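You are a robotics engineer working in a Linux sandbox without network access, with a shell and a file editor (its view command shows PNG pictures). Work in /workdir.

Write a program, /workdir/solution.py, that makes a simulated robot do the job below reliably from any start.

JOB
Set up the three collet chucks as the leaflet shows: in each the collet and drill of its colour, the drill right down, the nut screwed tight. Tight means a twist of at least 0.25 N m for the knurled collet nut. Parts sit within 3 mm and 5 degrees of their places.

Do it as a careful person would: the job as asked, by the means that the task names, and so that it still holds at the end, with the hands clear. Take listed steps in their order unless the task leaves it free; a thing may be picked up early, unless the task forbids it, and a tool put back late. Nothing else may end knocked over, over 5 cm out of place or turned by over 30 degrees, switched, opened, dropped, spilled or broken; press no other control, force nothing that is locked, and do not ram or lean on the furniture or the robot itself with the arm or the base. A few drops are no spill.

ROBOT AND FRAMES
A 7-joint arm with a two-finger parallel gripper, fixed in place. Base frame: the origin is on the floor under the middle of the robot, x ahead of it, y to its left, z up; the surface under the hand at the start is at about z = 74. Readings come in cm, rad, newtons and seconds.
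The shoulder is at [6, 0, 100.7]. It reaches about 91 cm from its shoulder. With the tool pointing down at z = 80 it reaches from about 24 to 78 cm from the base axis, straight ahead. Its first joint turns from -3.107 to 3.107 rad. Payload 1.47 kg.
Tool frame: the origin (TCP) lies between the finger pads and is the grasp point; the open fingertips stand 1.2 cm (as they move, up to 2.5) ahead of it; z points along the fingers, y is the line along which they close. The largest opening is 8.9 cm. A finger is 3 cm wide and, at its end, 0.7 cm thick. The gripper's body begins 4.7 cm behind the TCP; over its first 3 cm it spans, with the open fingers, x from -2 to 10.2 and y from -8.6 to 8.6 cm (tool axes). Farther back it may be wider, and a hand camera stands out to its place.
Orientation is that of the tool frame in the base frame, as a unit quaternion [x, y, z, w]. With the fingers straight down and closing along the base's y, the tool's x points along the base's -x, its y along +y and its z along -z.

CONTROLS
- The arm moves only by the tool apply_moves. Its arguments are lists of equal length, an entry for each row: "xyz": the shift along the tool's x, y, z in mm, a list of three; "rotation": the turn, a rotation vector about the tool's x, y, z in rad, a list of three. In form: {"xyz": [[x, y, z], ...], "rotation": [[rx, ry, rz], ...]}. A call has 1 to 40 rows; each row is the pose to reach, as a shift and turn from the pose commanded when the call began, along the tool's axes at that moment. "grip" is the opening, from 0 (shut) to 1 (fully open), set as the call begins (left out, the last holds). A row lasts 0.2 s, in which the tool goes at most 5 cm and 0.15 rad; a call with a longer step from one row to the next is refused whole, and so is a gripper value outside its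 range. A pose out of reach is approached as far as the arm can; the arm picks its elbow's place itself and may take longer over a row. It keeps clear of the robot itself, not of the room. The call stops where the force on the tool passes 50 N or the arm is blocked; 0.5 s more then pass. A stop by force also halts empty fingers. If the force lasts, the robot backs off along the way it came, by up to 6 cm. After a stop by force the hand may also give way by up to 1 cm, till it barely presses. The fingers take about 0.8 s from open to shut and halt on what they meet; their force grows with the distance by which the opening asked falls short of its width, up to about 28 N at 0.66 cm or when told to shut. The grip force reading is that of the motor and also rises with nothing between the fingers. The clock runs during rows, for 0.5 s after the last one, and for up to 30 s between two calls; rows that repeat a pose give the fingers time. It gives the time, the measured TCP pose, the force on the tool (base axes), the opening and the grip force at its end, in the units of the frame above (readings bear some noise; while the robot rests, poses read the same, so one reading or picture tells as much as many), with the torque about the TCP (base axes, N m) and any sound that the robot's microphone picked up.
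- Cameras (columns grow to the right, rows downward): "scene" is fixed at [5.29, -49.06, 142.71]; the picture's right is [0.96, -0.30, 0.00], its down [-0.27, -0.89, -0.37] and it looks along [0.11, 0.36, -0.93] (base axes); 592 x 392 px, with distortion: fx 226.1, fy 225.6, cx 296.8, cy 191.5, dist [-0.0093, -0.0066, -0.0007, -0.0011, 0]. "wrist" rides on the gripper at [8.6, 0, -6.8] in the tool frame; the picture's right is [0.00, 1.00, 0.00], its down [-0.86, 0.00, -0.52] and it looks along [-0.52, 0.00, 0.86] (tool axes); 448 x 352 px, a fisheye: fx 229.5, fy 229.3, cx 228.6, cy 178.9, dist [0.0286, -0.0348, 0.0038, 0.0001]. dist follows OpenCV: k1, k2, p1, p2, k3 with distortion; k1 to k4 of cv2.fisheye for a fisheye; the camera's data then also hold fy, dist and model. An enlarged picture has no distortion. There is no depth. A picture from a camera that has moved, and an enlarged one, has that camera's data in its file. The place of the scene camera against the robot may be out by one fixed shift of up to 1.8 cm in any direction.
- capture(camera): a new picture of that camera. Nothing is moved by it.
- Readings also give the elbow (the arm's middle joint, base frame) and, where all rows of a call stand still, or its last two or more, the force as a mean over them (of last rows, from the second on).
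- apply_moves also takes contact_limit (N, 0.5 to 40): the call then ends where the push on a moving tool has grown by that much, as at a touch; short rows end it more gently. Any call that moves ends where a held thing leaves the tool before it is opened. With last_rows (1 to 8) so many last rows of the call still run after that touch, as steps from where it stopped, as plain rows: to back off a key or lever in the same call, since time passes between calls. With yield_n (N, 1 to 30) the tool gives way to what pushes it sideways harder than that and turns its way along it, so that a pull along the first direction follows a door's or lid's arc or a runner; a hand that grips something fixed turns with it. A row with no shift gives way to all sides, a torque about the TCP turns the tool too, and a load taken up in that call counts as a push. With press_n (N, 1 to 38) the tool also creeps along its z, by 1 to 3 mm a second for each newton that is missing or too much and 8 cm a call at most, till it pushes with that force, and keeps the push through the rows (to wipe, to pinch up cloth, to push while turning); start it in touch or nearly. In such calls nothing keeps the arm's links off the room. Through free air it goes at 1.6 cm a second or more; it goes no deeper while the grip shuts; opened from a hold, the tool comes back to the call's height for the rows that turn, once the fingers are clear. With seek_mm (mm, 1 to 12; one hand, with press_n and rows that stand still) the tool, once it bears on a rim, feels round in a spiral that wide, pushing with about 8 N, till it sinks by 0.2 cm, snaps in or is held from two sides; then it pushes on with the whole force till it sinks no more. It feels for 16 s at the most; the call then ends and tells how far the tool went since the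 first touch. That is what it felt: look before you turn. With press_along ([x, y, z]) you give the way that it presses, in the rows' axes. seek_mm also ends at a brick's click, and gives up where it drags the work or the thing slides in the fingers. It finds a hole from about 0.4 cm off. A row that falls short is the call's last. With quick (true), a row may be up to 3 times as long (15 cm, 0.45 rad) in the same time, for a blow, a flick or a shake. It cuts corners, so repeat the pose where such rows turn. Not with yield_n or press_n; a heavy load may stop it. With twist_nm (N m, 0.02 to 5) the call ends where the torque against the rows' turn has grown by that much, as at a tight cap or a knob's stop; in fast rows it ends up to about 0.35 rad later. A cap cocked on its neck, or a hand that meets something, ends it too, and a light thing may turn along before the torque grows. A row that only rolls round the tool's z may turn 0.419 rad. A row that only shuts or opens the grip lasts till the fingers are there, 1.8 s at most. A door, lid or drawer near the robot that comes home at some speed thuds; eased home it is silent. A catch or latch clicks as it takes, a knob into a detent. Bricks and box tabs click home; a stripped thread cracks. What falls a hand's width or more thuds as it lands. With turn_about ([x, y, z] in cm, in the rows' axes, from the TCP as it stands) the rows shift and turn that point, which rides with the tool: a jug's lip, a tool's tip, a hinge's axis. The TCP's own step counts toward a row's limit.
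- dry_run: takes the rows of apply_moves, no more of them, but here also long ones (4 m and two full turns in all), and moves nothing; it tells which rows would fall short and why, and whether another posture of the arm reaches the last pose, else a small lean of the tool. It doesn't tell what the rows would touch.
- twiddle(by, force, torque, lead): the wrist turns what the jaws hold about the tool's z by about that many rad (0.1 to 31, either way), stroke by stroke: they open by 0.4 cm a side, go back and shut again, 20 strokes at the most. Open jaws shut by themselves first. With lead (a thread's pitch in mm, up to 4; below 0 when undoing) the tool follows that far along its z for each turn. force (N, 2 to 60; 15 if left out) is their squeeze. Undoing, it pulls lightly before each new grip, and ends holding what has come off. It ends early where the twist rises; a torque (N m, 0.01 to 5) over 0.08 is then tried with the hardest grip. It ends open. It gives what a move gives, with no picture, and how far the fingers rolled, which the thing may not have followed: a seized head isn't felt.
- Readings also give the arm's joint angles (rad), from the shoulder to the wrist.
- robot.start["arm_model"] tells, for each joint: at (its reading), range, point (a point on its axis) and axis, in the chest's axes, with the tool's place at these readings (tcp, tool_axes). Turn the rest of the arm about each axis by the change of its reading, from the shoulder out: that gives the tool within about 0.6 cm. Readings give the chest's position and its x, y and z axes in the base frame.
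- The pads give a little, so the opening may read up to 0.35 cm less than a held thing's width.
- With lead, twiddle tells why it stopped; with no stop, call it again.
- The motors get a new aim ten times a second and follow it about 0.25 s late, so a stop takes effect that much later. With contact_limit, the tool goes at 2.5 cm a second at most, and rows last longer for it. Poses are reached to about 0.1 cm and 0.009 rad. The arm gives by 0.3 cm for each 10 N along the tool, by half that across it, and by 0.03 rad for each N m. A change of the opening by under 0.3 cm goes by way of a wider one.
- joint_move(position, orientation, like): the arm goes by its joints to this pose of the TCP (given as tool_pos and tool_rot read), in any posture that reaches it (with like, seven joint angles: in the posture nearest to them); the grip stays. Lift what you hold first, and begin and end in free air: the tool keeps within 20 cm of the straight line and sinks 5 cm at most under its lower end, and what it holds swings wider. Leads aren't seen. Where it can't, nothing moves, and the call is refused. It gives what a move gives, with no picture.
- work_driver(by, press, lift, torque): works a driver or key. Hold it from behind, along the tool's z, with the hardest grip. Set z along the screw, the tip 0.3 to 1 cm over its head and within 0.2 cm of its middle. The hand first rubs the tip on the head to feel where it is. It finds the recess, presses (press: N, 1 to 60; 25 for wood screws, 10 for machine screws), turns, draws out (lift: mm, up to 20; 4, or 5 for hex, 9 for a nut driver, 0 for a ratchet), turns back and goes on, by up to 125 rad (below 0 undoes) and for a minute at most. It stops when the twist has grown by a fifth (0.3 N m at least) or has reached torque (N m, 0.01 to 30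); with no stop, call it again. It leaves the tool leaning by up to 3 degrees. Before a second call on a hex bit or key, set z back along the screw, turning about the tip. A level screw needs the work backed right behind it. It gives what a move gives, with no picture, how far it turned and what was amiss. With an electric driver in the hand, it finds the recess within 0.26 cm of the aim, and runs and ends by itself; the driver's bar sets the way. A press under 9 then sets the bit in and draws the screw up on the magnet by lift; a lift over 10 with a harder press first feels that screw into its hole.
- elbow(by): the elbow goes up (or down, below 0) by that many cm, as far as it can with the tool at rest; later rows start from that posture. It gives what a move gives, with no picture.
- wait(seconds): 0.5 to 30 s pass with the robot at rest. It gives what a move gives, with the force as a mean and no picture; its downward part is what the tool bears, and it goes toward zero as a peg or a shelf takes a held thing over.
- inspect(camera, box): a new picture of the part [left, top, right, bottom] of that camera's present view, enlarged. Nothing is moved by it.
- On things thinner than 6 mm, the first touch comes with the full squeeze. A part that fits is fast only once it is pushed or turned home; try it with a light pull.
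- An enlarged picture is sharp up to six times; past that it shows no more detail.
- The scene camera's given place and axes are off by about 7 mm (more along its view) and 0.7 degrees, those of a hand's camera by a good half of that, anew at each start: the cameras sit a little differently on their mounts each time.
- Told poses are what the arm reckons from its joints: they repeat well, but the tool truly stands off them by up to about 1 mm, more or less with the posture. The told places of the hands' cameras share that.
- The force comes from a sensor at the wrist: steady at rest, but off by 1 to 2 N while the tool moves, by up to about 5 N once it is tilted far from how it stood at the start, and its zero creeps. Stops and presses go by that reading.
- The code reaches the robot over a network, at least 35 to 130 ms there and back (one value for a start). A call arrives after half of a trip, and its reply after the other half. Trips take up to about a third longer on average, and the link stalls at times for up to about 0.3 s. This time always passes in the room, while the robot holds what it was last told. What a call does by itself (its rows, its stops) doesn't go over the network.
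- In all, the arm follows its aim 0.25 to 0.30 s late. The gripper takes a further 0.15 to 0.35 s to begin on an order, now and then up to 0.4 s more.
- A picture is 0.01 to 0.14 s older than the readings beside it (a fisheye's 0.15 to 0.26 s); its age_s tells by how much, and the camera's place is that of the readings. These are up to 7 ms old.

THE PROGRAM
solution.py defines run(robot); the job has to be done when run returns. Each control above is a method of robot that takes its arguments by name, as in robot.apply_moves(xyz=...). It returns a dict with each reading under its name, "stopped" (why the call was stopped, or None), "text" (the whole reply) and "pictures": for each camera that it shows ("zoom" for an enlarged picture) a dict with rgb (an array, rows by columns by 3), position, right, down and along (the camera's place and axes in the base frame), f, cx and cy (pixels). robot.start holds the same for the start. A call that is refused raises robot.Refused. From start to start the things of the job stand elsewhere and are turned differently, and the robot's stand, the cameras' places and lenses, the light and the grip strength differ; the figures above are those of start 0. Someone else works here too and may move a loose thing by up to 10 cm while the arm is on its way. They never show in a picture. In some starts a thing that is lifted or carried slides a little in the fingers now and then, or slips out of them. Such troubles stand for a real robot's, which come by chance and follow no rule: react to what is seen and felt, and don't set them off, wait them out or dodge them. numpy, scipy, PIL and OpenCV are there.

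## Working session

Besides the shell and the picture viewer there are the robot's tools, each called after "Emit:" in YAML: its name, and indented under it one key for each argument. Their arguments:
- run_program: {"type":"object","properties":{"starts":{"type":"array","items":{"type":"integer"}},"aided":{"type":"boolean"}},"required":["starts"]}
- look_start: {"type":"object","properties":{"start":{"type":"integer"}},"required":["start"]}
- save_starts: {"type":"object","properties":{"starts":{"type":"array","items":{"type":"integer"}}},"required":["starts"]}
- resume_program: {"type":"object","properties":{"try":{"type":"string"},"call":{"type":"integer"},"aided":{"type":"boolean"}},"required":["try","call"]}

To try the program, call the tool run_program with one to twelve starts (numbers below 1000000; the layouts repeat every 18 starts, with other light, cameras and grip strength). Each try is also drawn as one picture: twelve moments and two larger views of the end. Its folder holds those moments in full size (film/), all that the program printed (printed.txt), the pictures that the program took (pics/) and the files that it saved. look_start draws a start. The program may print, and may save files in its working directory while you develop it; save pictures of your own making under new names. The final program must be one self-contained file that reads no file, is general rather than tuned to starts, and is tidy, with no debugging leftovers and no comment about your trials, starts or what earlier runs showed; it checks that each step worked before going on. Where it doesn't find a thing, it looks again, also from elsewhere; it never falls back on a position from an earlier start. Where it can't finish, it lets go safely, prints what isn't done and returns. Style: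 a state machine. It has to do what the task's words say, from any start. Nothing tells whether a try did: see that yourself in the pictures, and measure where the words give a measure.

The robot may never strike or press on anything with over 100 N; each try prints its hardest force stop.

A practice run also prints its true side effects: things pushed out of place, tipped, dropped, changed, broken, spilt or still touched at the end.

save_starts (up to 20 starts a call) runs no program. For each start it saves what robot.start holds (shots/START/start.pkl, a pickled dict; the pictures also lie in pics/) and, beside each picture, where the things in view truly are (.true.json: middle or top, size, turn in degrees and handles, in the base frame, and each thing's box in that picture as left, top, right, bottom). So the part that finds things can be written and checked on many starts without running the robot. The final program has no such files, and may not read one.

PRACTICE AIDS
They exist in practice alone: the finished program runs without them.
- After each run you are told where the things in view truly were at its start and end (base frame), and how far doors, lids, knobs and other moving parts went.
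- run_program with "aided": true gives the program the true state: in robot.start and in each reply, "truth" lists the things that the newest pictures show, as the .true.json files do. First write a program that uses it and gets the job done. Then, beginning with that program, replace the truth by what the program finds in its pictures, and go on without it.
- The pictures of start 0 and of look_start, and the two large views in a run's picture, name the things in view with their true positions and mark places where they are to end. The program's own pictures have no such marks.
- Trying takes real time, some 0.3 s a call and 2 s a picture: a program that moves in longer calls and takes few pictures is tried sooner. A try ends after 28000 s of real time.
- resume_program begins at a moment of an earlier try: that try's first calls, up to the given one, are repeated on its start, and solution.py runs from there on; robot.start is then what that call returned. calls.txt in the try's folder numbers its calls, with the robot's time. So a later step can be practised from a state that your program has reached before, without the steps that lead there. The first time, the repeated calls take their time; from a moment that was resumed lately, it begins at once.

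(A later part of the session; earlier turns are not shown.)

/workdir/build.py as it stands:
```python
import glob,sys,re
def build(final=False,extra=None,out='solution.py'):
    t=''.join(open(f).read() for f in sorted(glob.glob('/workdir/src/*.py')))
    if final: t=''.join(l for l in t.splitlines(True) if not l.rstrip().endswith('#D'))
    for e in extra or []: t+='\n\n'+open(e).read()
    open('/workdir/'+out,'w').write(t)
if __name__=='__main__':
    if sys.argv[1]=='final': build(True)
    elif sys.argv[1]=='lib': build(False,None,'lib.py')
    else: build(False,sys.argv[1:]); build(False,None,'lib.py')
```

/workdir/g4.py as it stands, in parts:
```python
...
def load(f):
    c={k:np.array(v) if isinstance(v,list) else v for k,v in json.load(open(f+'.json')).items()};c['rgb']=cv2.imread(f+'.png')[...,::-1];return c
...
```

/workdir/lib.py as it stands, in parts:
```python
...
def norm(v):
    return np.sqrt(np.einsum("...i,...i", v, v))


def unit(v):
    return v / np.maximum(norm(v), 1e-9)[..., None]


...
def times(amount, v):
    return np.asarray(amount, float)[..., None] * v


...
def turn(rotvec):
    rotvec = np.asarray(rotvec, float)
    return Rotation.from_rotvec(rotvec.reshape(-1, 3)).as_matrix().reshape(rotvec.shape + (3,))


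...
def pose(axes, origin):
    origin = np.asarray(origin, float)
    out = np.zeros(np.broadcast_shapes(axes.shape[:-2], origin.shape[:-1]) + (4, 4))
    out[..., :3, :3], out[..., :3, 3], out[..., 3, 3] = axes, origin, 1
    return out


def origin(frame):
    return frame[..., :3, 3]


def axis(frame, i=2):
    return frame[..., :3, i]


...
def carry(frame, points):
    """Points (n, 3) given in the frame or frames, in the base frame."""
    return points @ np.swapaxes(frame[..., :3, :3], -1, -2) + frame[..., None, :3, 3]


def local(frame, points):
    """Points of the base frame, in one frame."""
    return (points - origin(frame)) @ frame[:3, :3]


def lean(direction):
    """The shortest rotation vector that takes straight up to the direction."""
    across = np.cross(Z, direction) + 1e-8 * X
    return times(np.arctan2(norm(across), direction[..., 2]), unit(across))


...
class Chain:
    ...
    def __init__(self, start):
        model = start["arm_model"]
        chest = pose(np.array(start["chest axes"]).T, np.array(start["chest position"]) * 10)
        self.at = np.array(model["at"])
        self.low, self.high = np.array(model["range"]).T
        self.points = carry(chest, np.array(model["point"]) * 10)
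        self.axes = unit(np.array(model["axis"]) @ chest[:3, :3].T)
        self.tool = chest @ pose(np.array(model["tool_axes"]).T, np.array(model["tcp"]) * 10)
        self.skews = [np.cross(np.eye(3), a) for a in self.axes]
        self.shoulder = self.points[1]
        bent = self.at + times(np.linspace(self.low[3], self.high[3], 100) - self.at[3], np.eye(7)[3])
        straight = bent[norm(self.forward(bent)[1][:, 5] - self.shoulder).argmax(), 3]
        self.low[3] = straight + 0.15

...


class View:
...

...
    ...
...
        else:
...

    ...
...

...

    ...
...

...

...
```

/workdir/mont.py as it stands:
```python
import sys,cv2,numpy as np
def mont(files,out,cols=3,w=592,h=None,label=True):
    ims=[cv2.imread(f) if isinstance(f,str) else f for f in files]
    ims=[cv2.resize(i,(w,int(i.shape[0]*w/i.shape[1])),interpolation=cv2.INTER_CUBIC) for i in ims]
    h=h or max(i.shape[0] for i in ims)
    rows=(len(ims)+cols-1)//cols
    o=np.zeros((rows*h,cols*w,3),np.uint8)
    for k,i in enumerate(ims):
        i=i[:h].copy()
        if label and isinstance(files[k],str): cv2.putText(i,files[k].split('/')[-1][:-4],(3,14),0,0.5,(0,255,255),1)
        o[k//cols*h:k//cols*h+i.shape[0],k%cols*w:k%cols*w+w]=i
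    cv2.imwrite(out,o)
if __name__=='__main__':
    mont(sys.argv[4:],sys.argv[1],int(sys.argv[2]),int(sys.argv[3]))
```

View /workdir/pics/m.png

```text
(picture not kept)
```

```bash
cd /workdir && cat > src/12_hand.py <<'EOF'
FULL_OPENING = 88.9
PAD_HALF_WIDTH = 15.0
PAD_LENGTH = 37.0


def fingertip(opening):
    """How far the fingertips stand ahead of the TCP; they swing on 55 mm links."""
    return np.sqrt(55.0 ** 2 - (opening / 2 - 9) ** 2) - 30.1


def beads(start, end, radius, xs=(0,)):
    """Rows (x, y, z, radius) of spheres along a line, repeated at the offsets xs."""
    start, end = np.array(start, float), np.array(end, float)
    line = np.linspace(start, end, int(np.ceil(norm(end - start) / (1.4 * radius))) + 1)
    return np.vstack([np.c_[line + x * X, np.full(len(line), radius)] for x in xs])


def hand_spheres(opening):
    """The hand in tool axes, as rows of x, y, z, radius and the extra room that the sphere is given."""
    pad, tip = opening / 2, fingertip(opening)
    root, joint = np.array([0, 35, -90.9]), np.array([0, pad + 26, tip - 61])
    knuckle = root + 0.85 * turn(-0.52 * X) @ (joint - root)
    inner = joint + [0, -15, 15]
    ends = np.vstack([
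        beads([-13, pad + 2, tip - 2], [13, pad + 2, tip - 2], 2.4),
        beads([-13, pad + 5, tip - 2], [13, pad + 5, tip - 2], 2.4),
        beads([0, pad + 3.8, tip - 7], [0, pad + 4.5, tip - 18], 4.2, (-11, -4, 4, 11)),
        beads([0, pad + 6, tip - 25], [0, pad + 7, tip - 33], 6.5, (-9, 0, 9))])
    links = np.vstack([
        beads(inner + [0, 0, 5], joint, 8.5, (-8, 8)),
        beads(inner, [0, 20, -75.9], 8.5, (-10, 10)),
        beads(joint, knuckle, 8.5, (-6, 6)),
        beads(knuckle, root, 10, (-5, 5))])
    body = np.vstack([
        beads([0, -24, -54.5], [0, 24, -54.5], 8.5, (-12, 0, 12)),
        beads([0, -28, -72], [0, 28, -72], 15, (-9, 9)),
        beads([0, -18, -105], [0, 18, -105], 38),
        beads([0, 0, -135], [0, 0, -250], 46),
        beads([-44, -8, -98], [-44, 8, -98], 17),
        beads([-44, -8, -112], [-44, 8, -112], 17),
        beads([40, 0, -128], [80, 0, -95], 13),
        beads([92, -5, -81], [92, 5, -81], 24)])
    mirror = [1, -1, 1, 1]
    groups = (np.vstack([ends, ends * mirror]), 0.0), (np.vstack([links, links * mirror, body]), 3.0)
    return np.vstack([np.c_[g, np.full(len(g), room)] for g, room in groups])


EOF
cat > src/20_view.py <<'EOF'
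# ---------------------------------------------------------------- pictures

def ramp(value, zero, one):
    return np.clip((value - zero) / (one - zero), 0, 1)


def blur(image, sigma):
    return cv2.GaussianBlur(image, (0, 0), sigma)


def sample(image, pixels):
    """The image's values at any array of pixels; zero outside it."""
    flat = pixels.reshape(-1, 2).astype(np.float32)
    block = np.pad(flat, ((0, 256 - len(flat) % 256), (0, 0))).reshape(-1, 256, 2)
    values = cv2.remap(image, block, None, cv2.INTER_LINEAR).reshape((-1,) + image.shape[2:])
    return values[:len(flat)].reshape(pixels.shape[:-1] + image.shape[2:])


class View:
    """A picture with its camera. mount is the camera's true pose in its told one."""

    def __init__(self, picture, mount=np.eye(4), hand=None, opening=FULL_OPENING):
        self.rgb = picture["rgb"].astype(np.float32)
        self.size = np.array(self.rgb.shape[1::-1])
        self.focal = np.array([picture["f"], picture.get("fy", picture["f"])])
        self.centre = np.array([picture["cx"], picture["cy"]])
        self.dist = picture.get("dist")
        self.fisheye = picture.get("model") == "fisheye"
        axes = np.array([picture["right"], picture["down"], picture["along"]]).T
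        self.told = pose(axes, np.array(picture["position"]) * 10)
        self.pose = self.told @ mount
        self.hand, self.opening = hand, opening
        self.cache = {}

    def lens(self, points):
        """Pixels of points given in the camera's axes."""
        if self.fisheye:
            reach = np.maximum(norm(points[..., :2]), 1e-9)
            angle = np.minimum(np.arctan2(reach, points[..., 2]), 1.6)
            flat = times(angle * np.polyval([*self.dist[::-1], 1], angle ** 2) / reach, points[..., :2])
        else:
            flat = points[..., :2] / np.maximum(points[..., 2:], 1e-3)
            if self.dist is not None:
                square = np.minimum(norm(flat) ** 2, 3)
                flat = times(1 + square * (self.dist[0] + square * self.dist[1]), flat)
        return flat * self.focal.astype(flat.dtype) + self.centre.astype(flat.dtype)

    def project(self, points):
        return self.lens(local(self.pose, points))

    def rays(self, pixels):
        flat = (pixels - self.centre) / self.focal
        angles = np.linspace(0, 1.5, 400)
        reach = (self.lens(times(np.sin(angles), X) + times(np.cos(angles), Z))[:, 0] - self.centre[0]) / self.focal[0]
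        angle = np.interp(norm(flat), reach, angles)
        return np.concatenate([times(np.sin(angle), unit(flat)), np.cos(angle)[..., None]], -1) @ self.pose[:3, :3].T

    def on_level(self, pixels, height):
        rays, eye = self.rays(pixels), origin(self.pose)
        return eye + times((height - eye[2]) / np.minimum(rays[..., 2], -1e-3), rays)

    def scale(self, point):
        """Pixels per mm at the point."""
        across = turn(lean(unit(point - origin(self.pose))))[:, :2].T
        return np.sqrt(abs(np.linalg.det(self.project(point + across) - self.project(point)))) + 1e-6

    def open_pixels(self):
        """1 where the picture shows the room, 0 where it shows the hand or the rim of the lens."""
        if "open" not in self.cache:
            pixels = np.dstack(np.meshgrid(*[np.arange(1.5, n, 4) for n in self.size]))
            rays = self.rays(pixels)
            clear = rays @ axis(self.pose) > np.cos(1.02)
            if self.hand is not None:
                spheres = hand_spheres(self.opening)
                spheres = spheres[spheres[:, 0] < 30]
                toward = carry(self.hand, spheres[:, :3]) - origin(self.pose)
                edge = np.sqrt(norm(toward) ** 2 - (spheres[:, 3] + 2) ** 2)
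                clear &= (rays @ toward.T < edge).all(-1)
            self.cache["open"] = cv2.resize(clear.astype(np.float32), tuple(self.size))
        return self.cache["open"]

    def shows(self, points):
        return sample(self.open_pixels(), self.project(points)) > 0.9

    def cover(self, solids, grow=0):
        """Mask of the pixels that convex solids, given by their corners, take up."""
        mask = np.zeros(self.rgb.shape[:2], np.uint8)
        for corners in solids:
            ahead = corners[local(self.pose, corners)[:, 2] > 10]
            if len(ahead) > 2:
                cv2.fillConvexPoly(mask, cv2.convexHull(np.round(self.project(ahead)).astype(np.int32)), 1)
        return cv2.dilate(mask, np.ones((2 * grow + 1,) * 2, np.uint8)) > 0

    def edges(self):
        """Edge strength by direction, free of contrast, as the cosine and sine of twice the normal's angle."""
        if "edges" not in self.cache:
            level = blur(np.log(self.rgb + 20), 1.0)
            gx, gy = cv2.Sobel(level, -1, 1, 0), cv2.Sobel(level, -1, 0, 1)
            xx, yy, xy = (gx * gx).sum(2), (gy * gy).sum(2), (gx * gy).sum(2)
            floor = 8 * np.median(xx + yy) * np.maximum(np.exp(np.median(level) - level.mean(2)), 1)
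            scale = cv2.dilate(xx + yy, np.ones((5, 5))) + floor + 1e-4
            self.cache["edges"] = np.dstack([(xx - yy) / scale, 2 * xy / scale]).astype(np.float32)
        return self.cache["edges"]

    def tones(self):
        """Brightness, greenness and warmth of every pixel, on a log scale."""
        if "tones" not in self.cache:
            r, g, b = np.moveaxis(np.log(blur(self.rgb, 0.8) + 8), 2, 0)
            self.cache["tones"] = np.dstack([(r + g + b) / 3, g - (r + b) / 2, r - b])
        return self.cache["tones"]


EOF
python3 build.py lib; cat > t3.py <<'EOF'
from lib import *
import pickle
from mont import mont
def draw(l,fix,s=2):
    v=View(l['pic'],pose(turn(fix[3:6]),fix[:3]),pose(l['R'],l['p']),l['w']);S=hand_spheres(l['w'])
    im=cv2.resize((255*(v.rgb[...,::-1]/255)**.6).astype(np.uint8),None,fx=s,fy=s,interpolation=cv2.INTER_CUBIC)
    px=(np.dstack(np.meshgrid(np.arange(im.shape[1]),np.arange(im.shape[0])))+.5)/s-.5;rays=v.rays(px).astype(np.float32)
    tw=carry(v.hand,S[:,:3])-origin(v.pose);m=np.zeros(im.shape[:2],bool)
    for t,r in zip(tw,S[:,3]):
        if norm(t)>r+15: m|=rays@t>np.sqrt(norm(t)**2-r*r)
    c,_=cv2.findContours(m.astype(np.uint8),cv2.RETR_LIST,cv2.CHAIN_APPROX_NONE);cv2.drawContours(im,c,-1,(0,0,255),1)
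    return im
L=pickle.load(open('runs/012_start34/log.pkl','rb'));x=np.load('fix34.npy')
print(len(hand_spheres(50)),[(i,l['tag'],round(l['w'])) for i,l in enumerate(L) if i>46])
L4=pickle.load(open('runs/004_start16/log.pkl','rb'))
print([(i,l['tag'],round(l['w']),l['pic']['rgb'].shape[1]) for i,l in enumerate(L4)])
ims=[draw(L[i],np.zeros(6) if L[i]['pic']['rgb'].shape[1]>500 else x) for i in (50,52,54,51,53,55)]+[draw(L4[15],np.zeros(6))]
mont(ims,'pics/m.png',3,620)
EOF
python3 t3.py
```

```text
189 [(47, 'blue-banded drill', 89), (48, 'blue-banded drill', 89), (49, 'blue-banded drill', 89), (50, 'hand', 89), (51, 'fingers', 89), (52, 'hand', 53), (53, 'fingers', 53), (54, 'hand', 27), (55, 'fingers', 27), (56, 'hand', 45), (57, 'hand', 45)]
[(0, '', 89, 448), (1, '', 89, 448), (2, '', 89, 448), (3, '', 89, 592), (4, '', 89, 448), (5, '', 89, 448), (6, '', 89, 592), (7, '', 89, 448), (8, '', 89, 448), (9, '', 89, 592), (10, '', 89, 448), (11, '', 89, 448), (12, '', 89, 592), (13, '', 89, 448), (14, '', 89, 448), (15, '', 89, 592), (16, '', 44, 592), (17, '', 44, 448), (18, '', 0, 592), (19, '', 0, 448)]
```

View /workdir/pics/m.png

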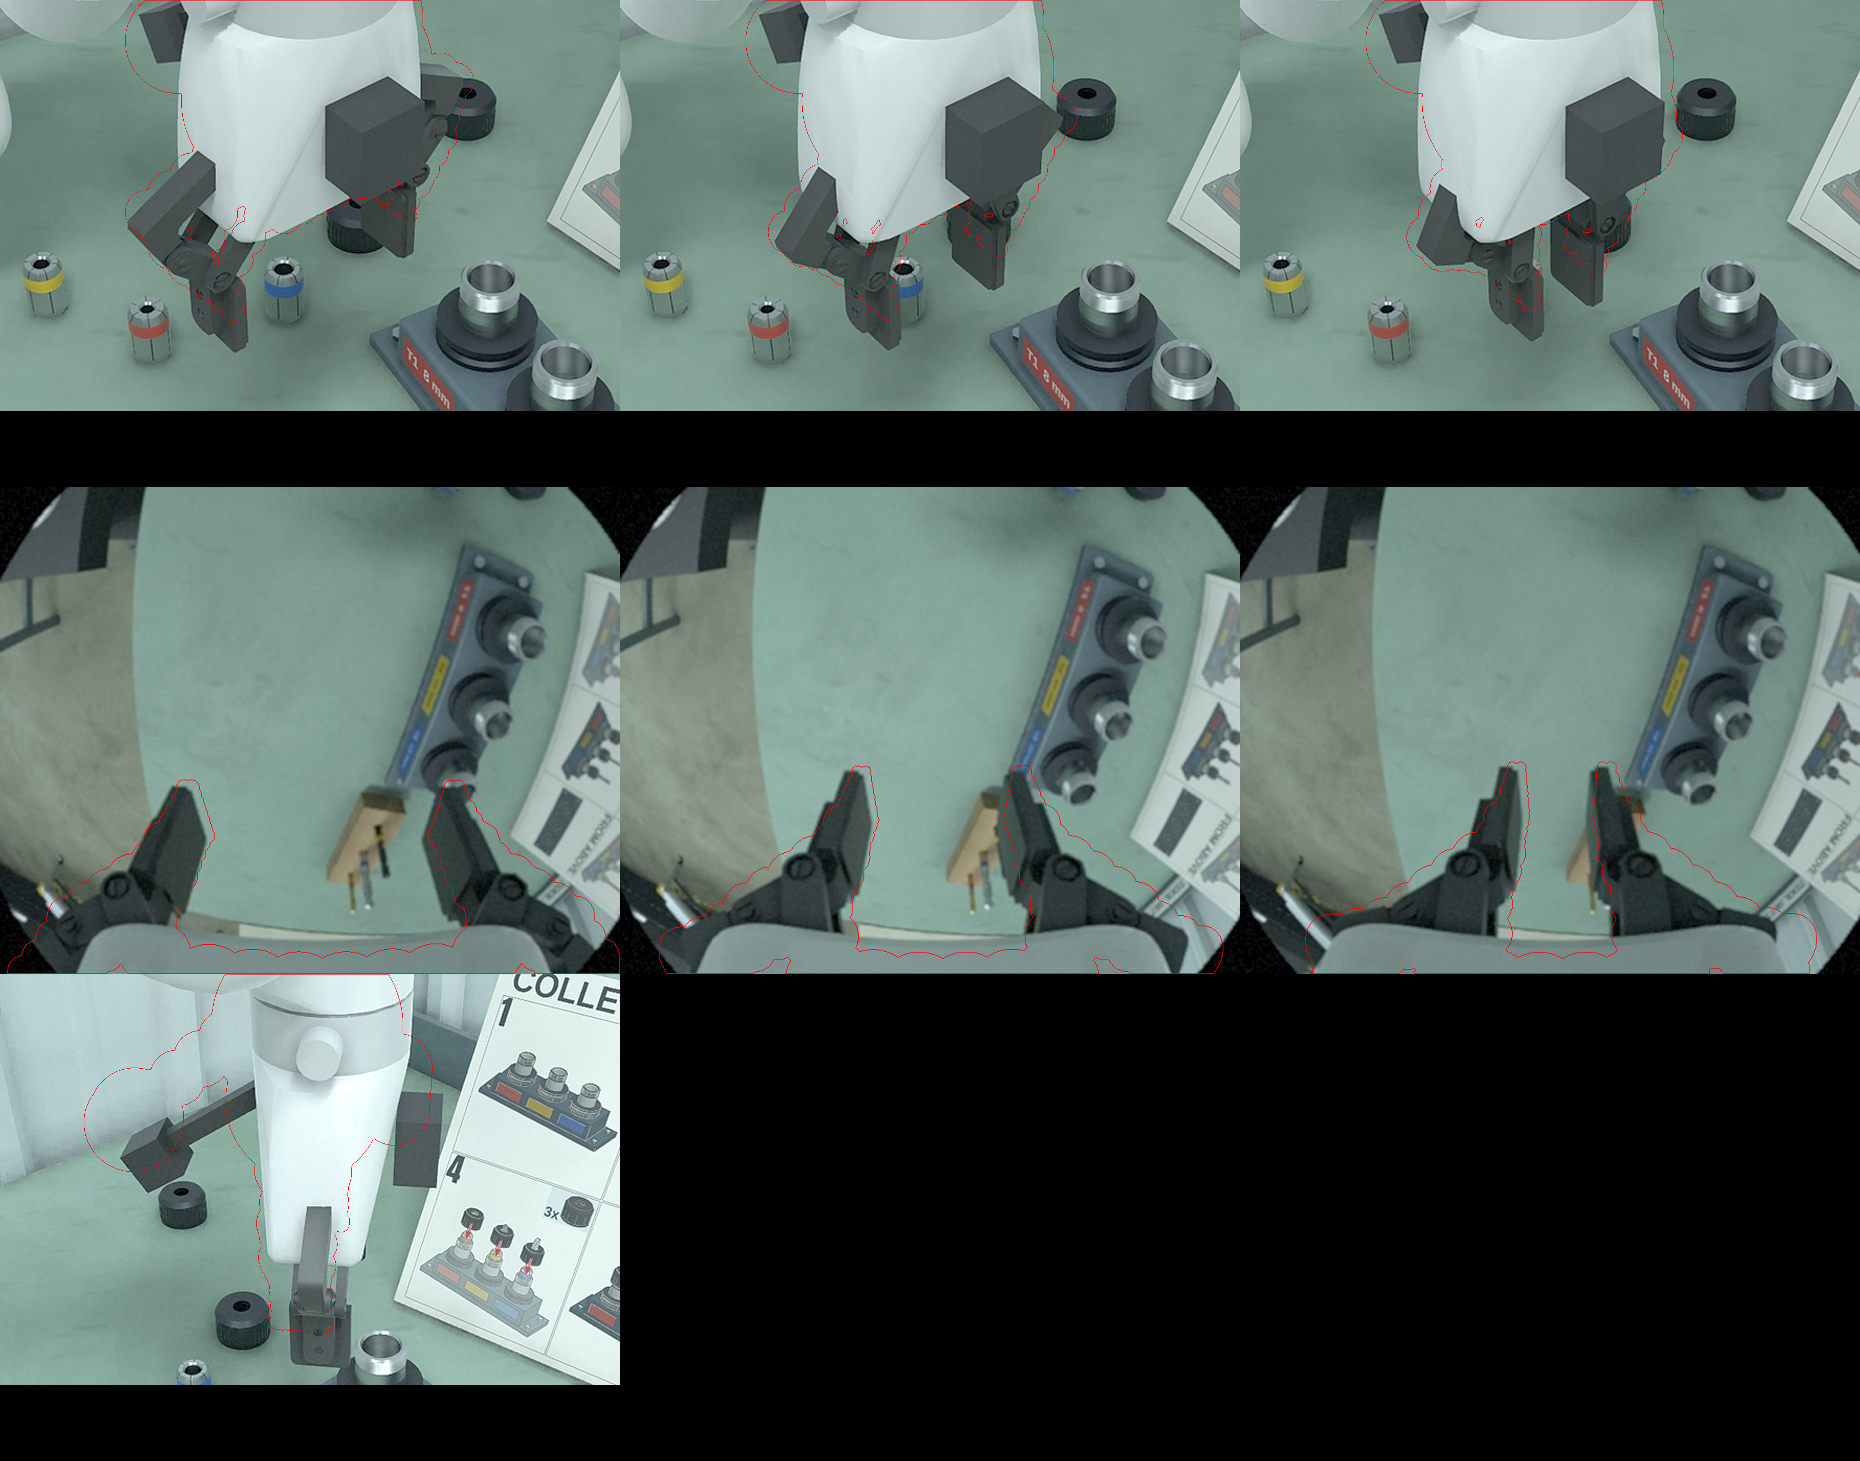

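```bash
cd /workdir && python3 - <<'EOF'
t=open('src/12_hand.py').read()
a=t.index("    body = np.vstack([");b=t.index("    mirror =")
t=t[:a]+"""    body = np.vstack([
        beads([0, -17, -50], [0, 17, -50], 4.2, (-17, 17)),
        beads([0, -34, -55], [0, 34, -55], 10, (-11, 11)),
        beads([0, -36, -72], [0, 36, -72], 14, (-11, 11)),
        beads([0, -36, -92], [0, 36, -92], 18, (-11, 11)),
        beads([0, -26, -112], [0, 26, -112], 25, (-10, 10)),
        beads([0, -48, -138], [0, 48, -138], 18),
        beads([0, 0, -145], [0, 0, -260], 46),
        beads([-45, -7, -95], [-45, 7, -95], 17),
        beads([-45, -7, -112], [-45, 7, -112], 17),
        beads([40, 0, -125], [75, 0, -98], 13),
        beads([91, -5, -80], [91, 5, -80], 22)])
"""+t[b:]
open('src/12_hand.py','w').write(t)
t=open('t3.py').read()
t=t[:t.index('ims=[')]+"""f=lambda l,a,b:np.array([0,0,0,b/l['pic']['f'],-a/l['pic']['f'],0])
ims=[draw(L[i],f(L[i],5,25)) for i in (50,54,56,57)]+[draw(L4[15],f(L4[15],20,28)),draw(L[53],x)]
mont(ims,'pics/m.png',3,520)
"""
open('t3.py','w').write(t)
EOF
python3 build.py lib; python3 t3.py | cut -c1-20
```

```text
216 [(47, 'blue-band
[(0, '', 89, 448), (
```

View /workdir/pics/m.png

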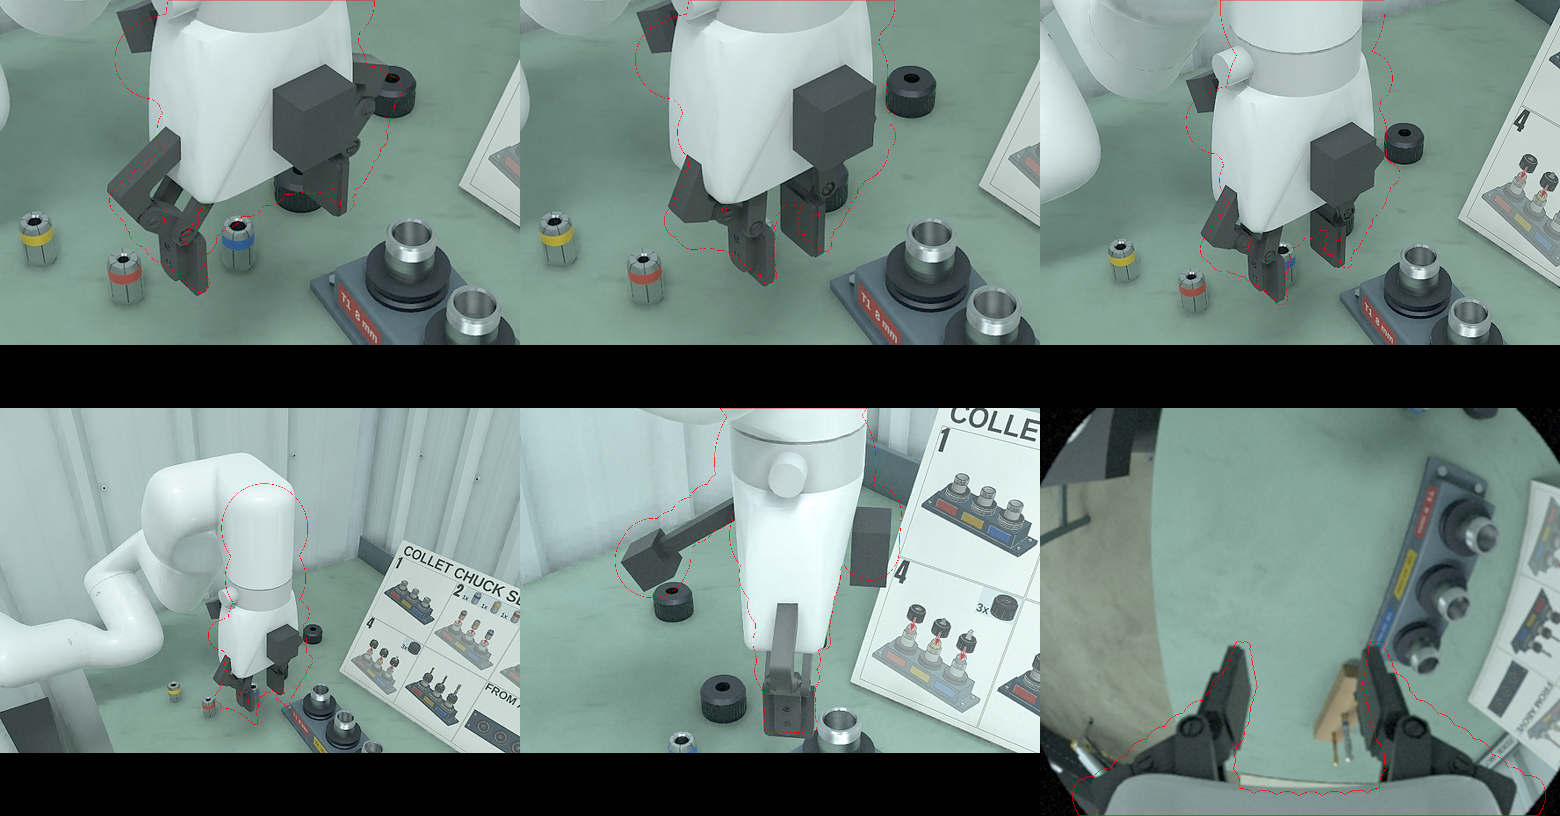

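```bash
cd /workdir && sed -i 's/beads(\[-45, -7, -95\], \[-45, 7, -95\], 17)/beads([-46, -7, -93], [-46, 7, -93], 18)/' src/12_hand.py && python3 - <<'EOF'
import pickle,cv2,numpy as np
from mont import mont
L=pickle.load(open('runs/013_start34/log.pkl','rb'));M=pickle.load(open('runs/012_start34/log.pkl','rb'));N=pickle.load(open('runs/007_start34/log.pkl','rb'));O=pickle.load(open('runs/008_start34/log.pkl','rb'))
print([(i,l['tag'],l['pic']['rgb'].shape[1]) for i,l in enumerate(N)],[(i,l['tag'],l['pic']['rgb'].shape[1]) for i,l in enumerate(O)])
g=lambda l:(255*(l['pic']['rgb'][...,::-1]/255)**.65).astype(np.uint8)
w=lambda K:[l for l in K if l['pic']['rgb'].shape[:2]==(448,448)]
mont([g(L[i]) for i in (1,2,3,9,10,11,13,17,18,21,25,26)]+[g(l) for l in w(N)[:8]]+[g(l) for l in w(O)[:4]],'pics/m.png',6,300)
EOF
```

```text
[(0, '', 448), (1, '', 448), (2, '', 448), (3, '', 592), (4, '', 448), (5, '', 448), (6, '', 448), (7, '', 448), (8, '', 448), (9, '', 448), (10, '', 592)] [(0, '', 592), (1, '', 448), (2, '', 448), (3, '', 448), (4, '', 448), (5, '', 592)]
```

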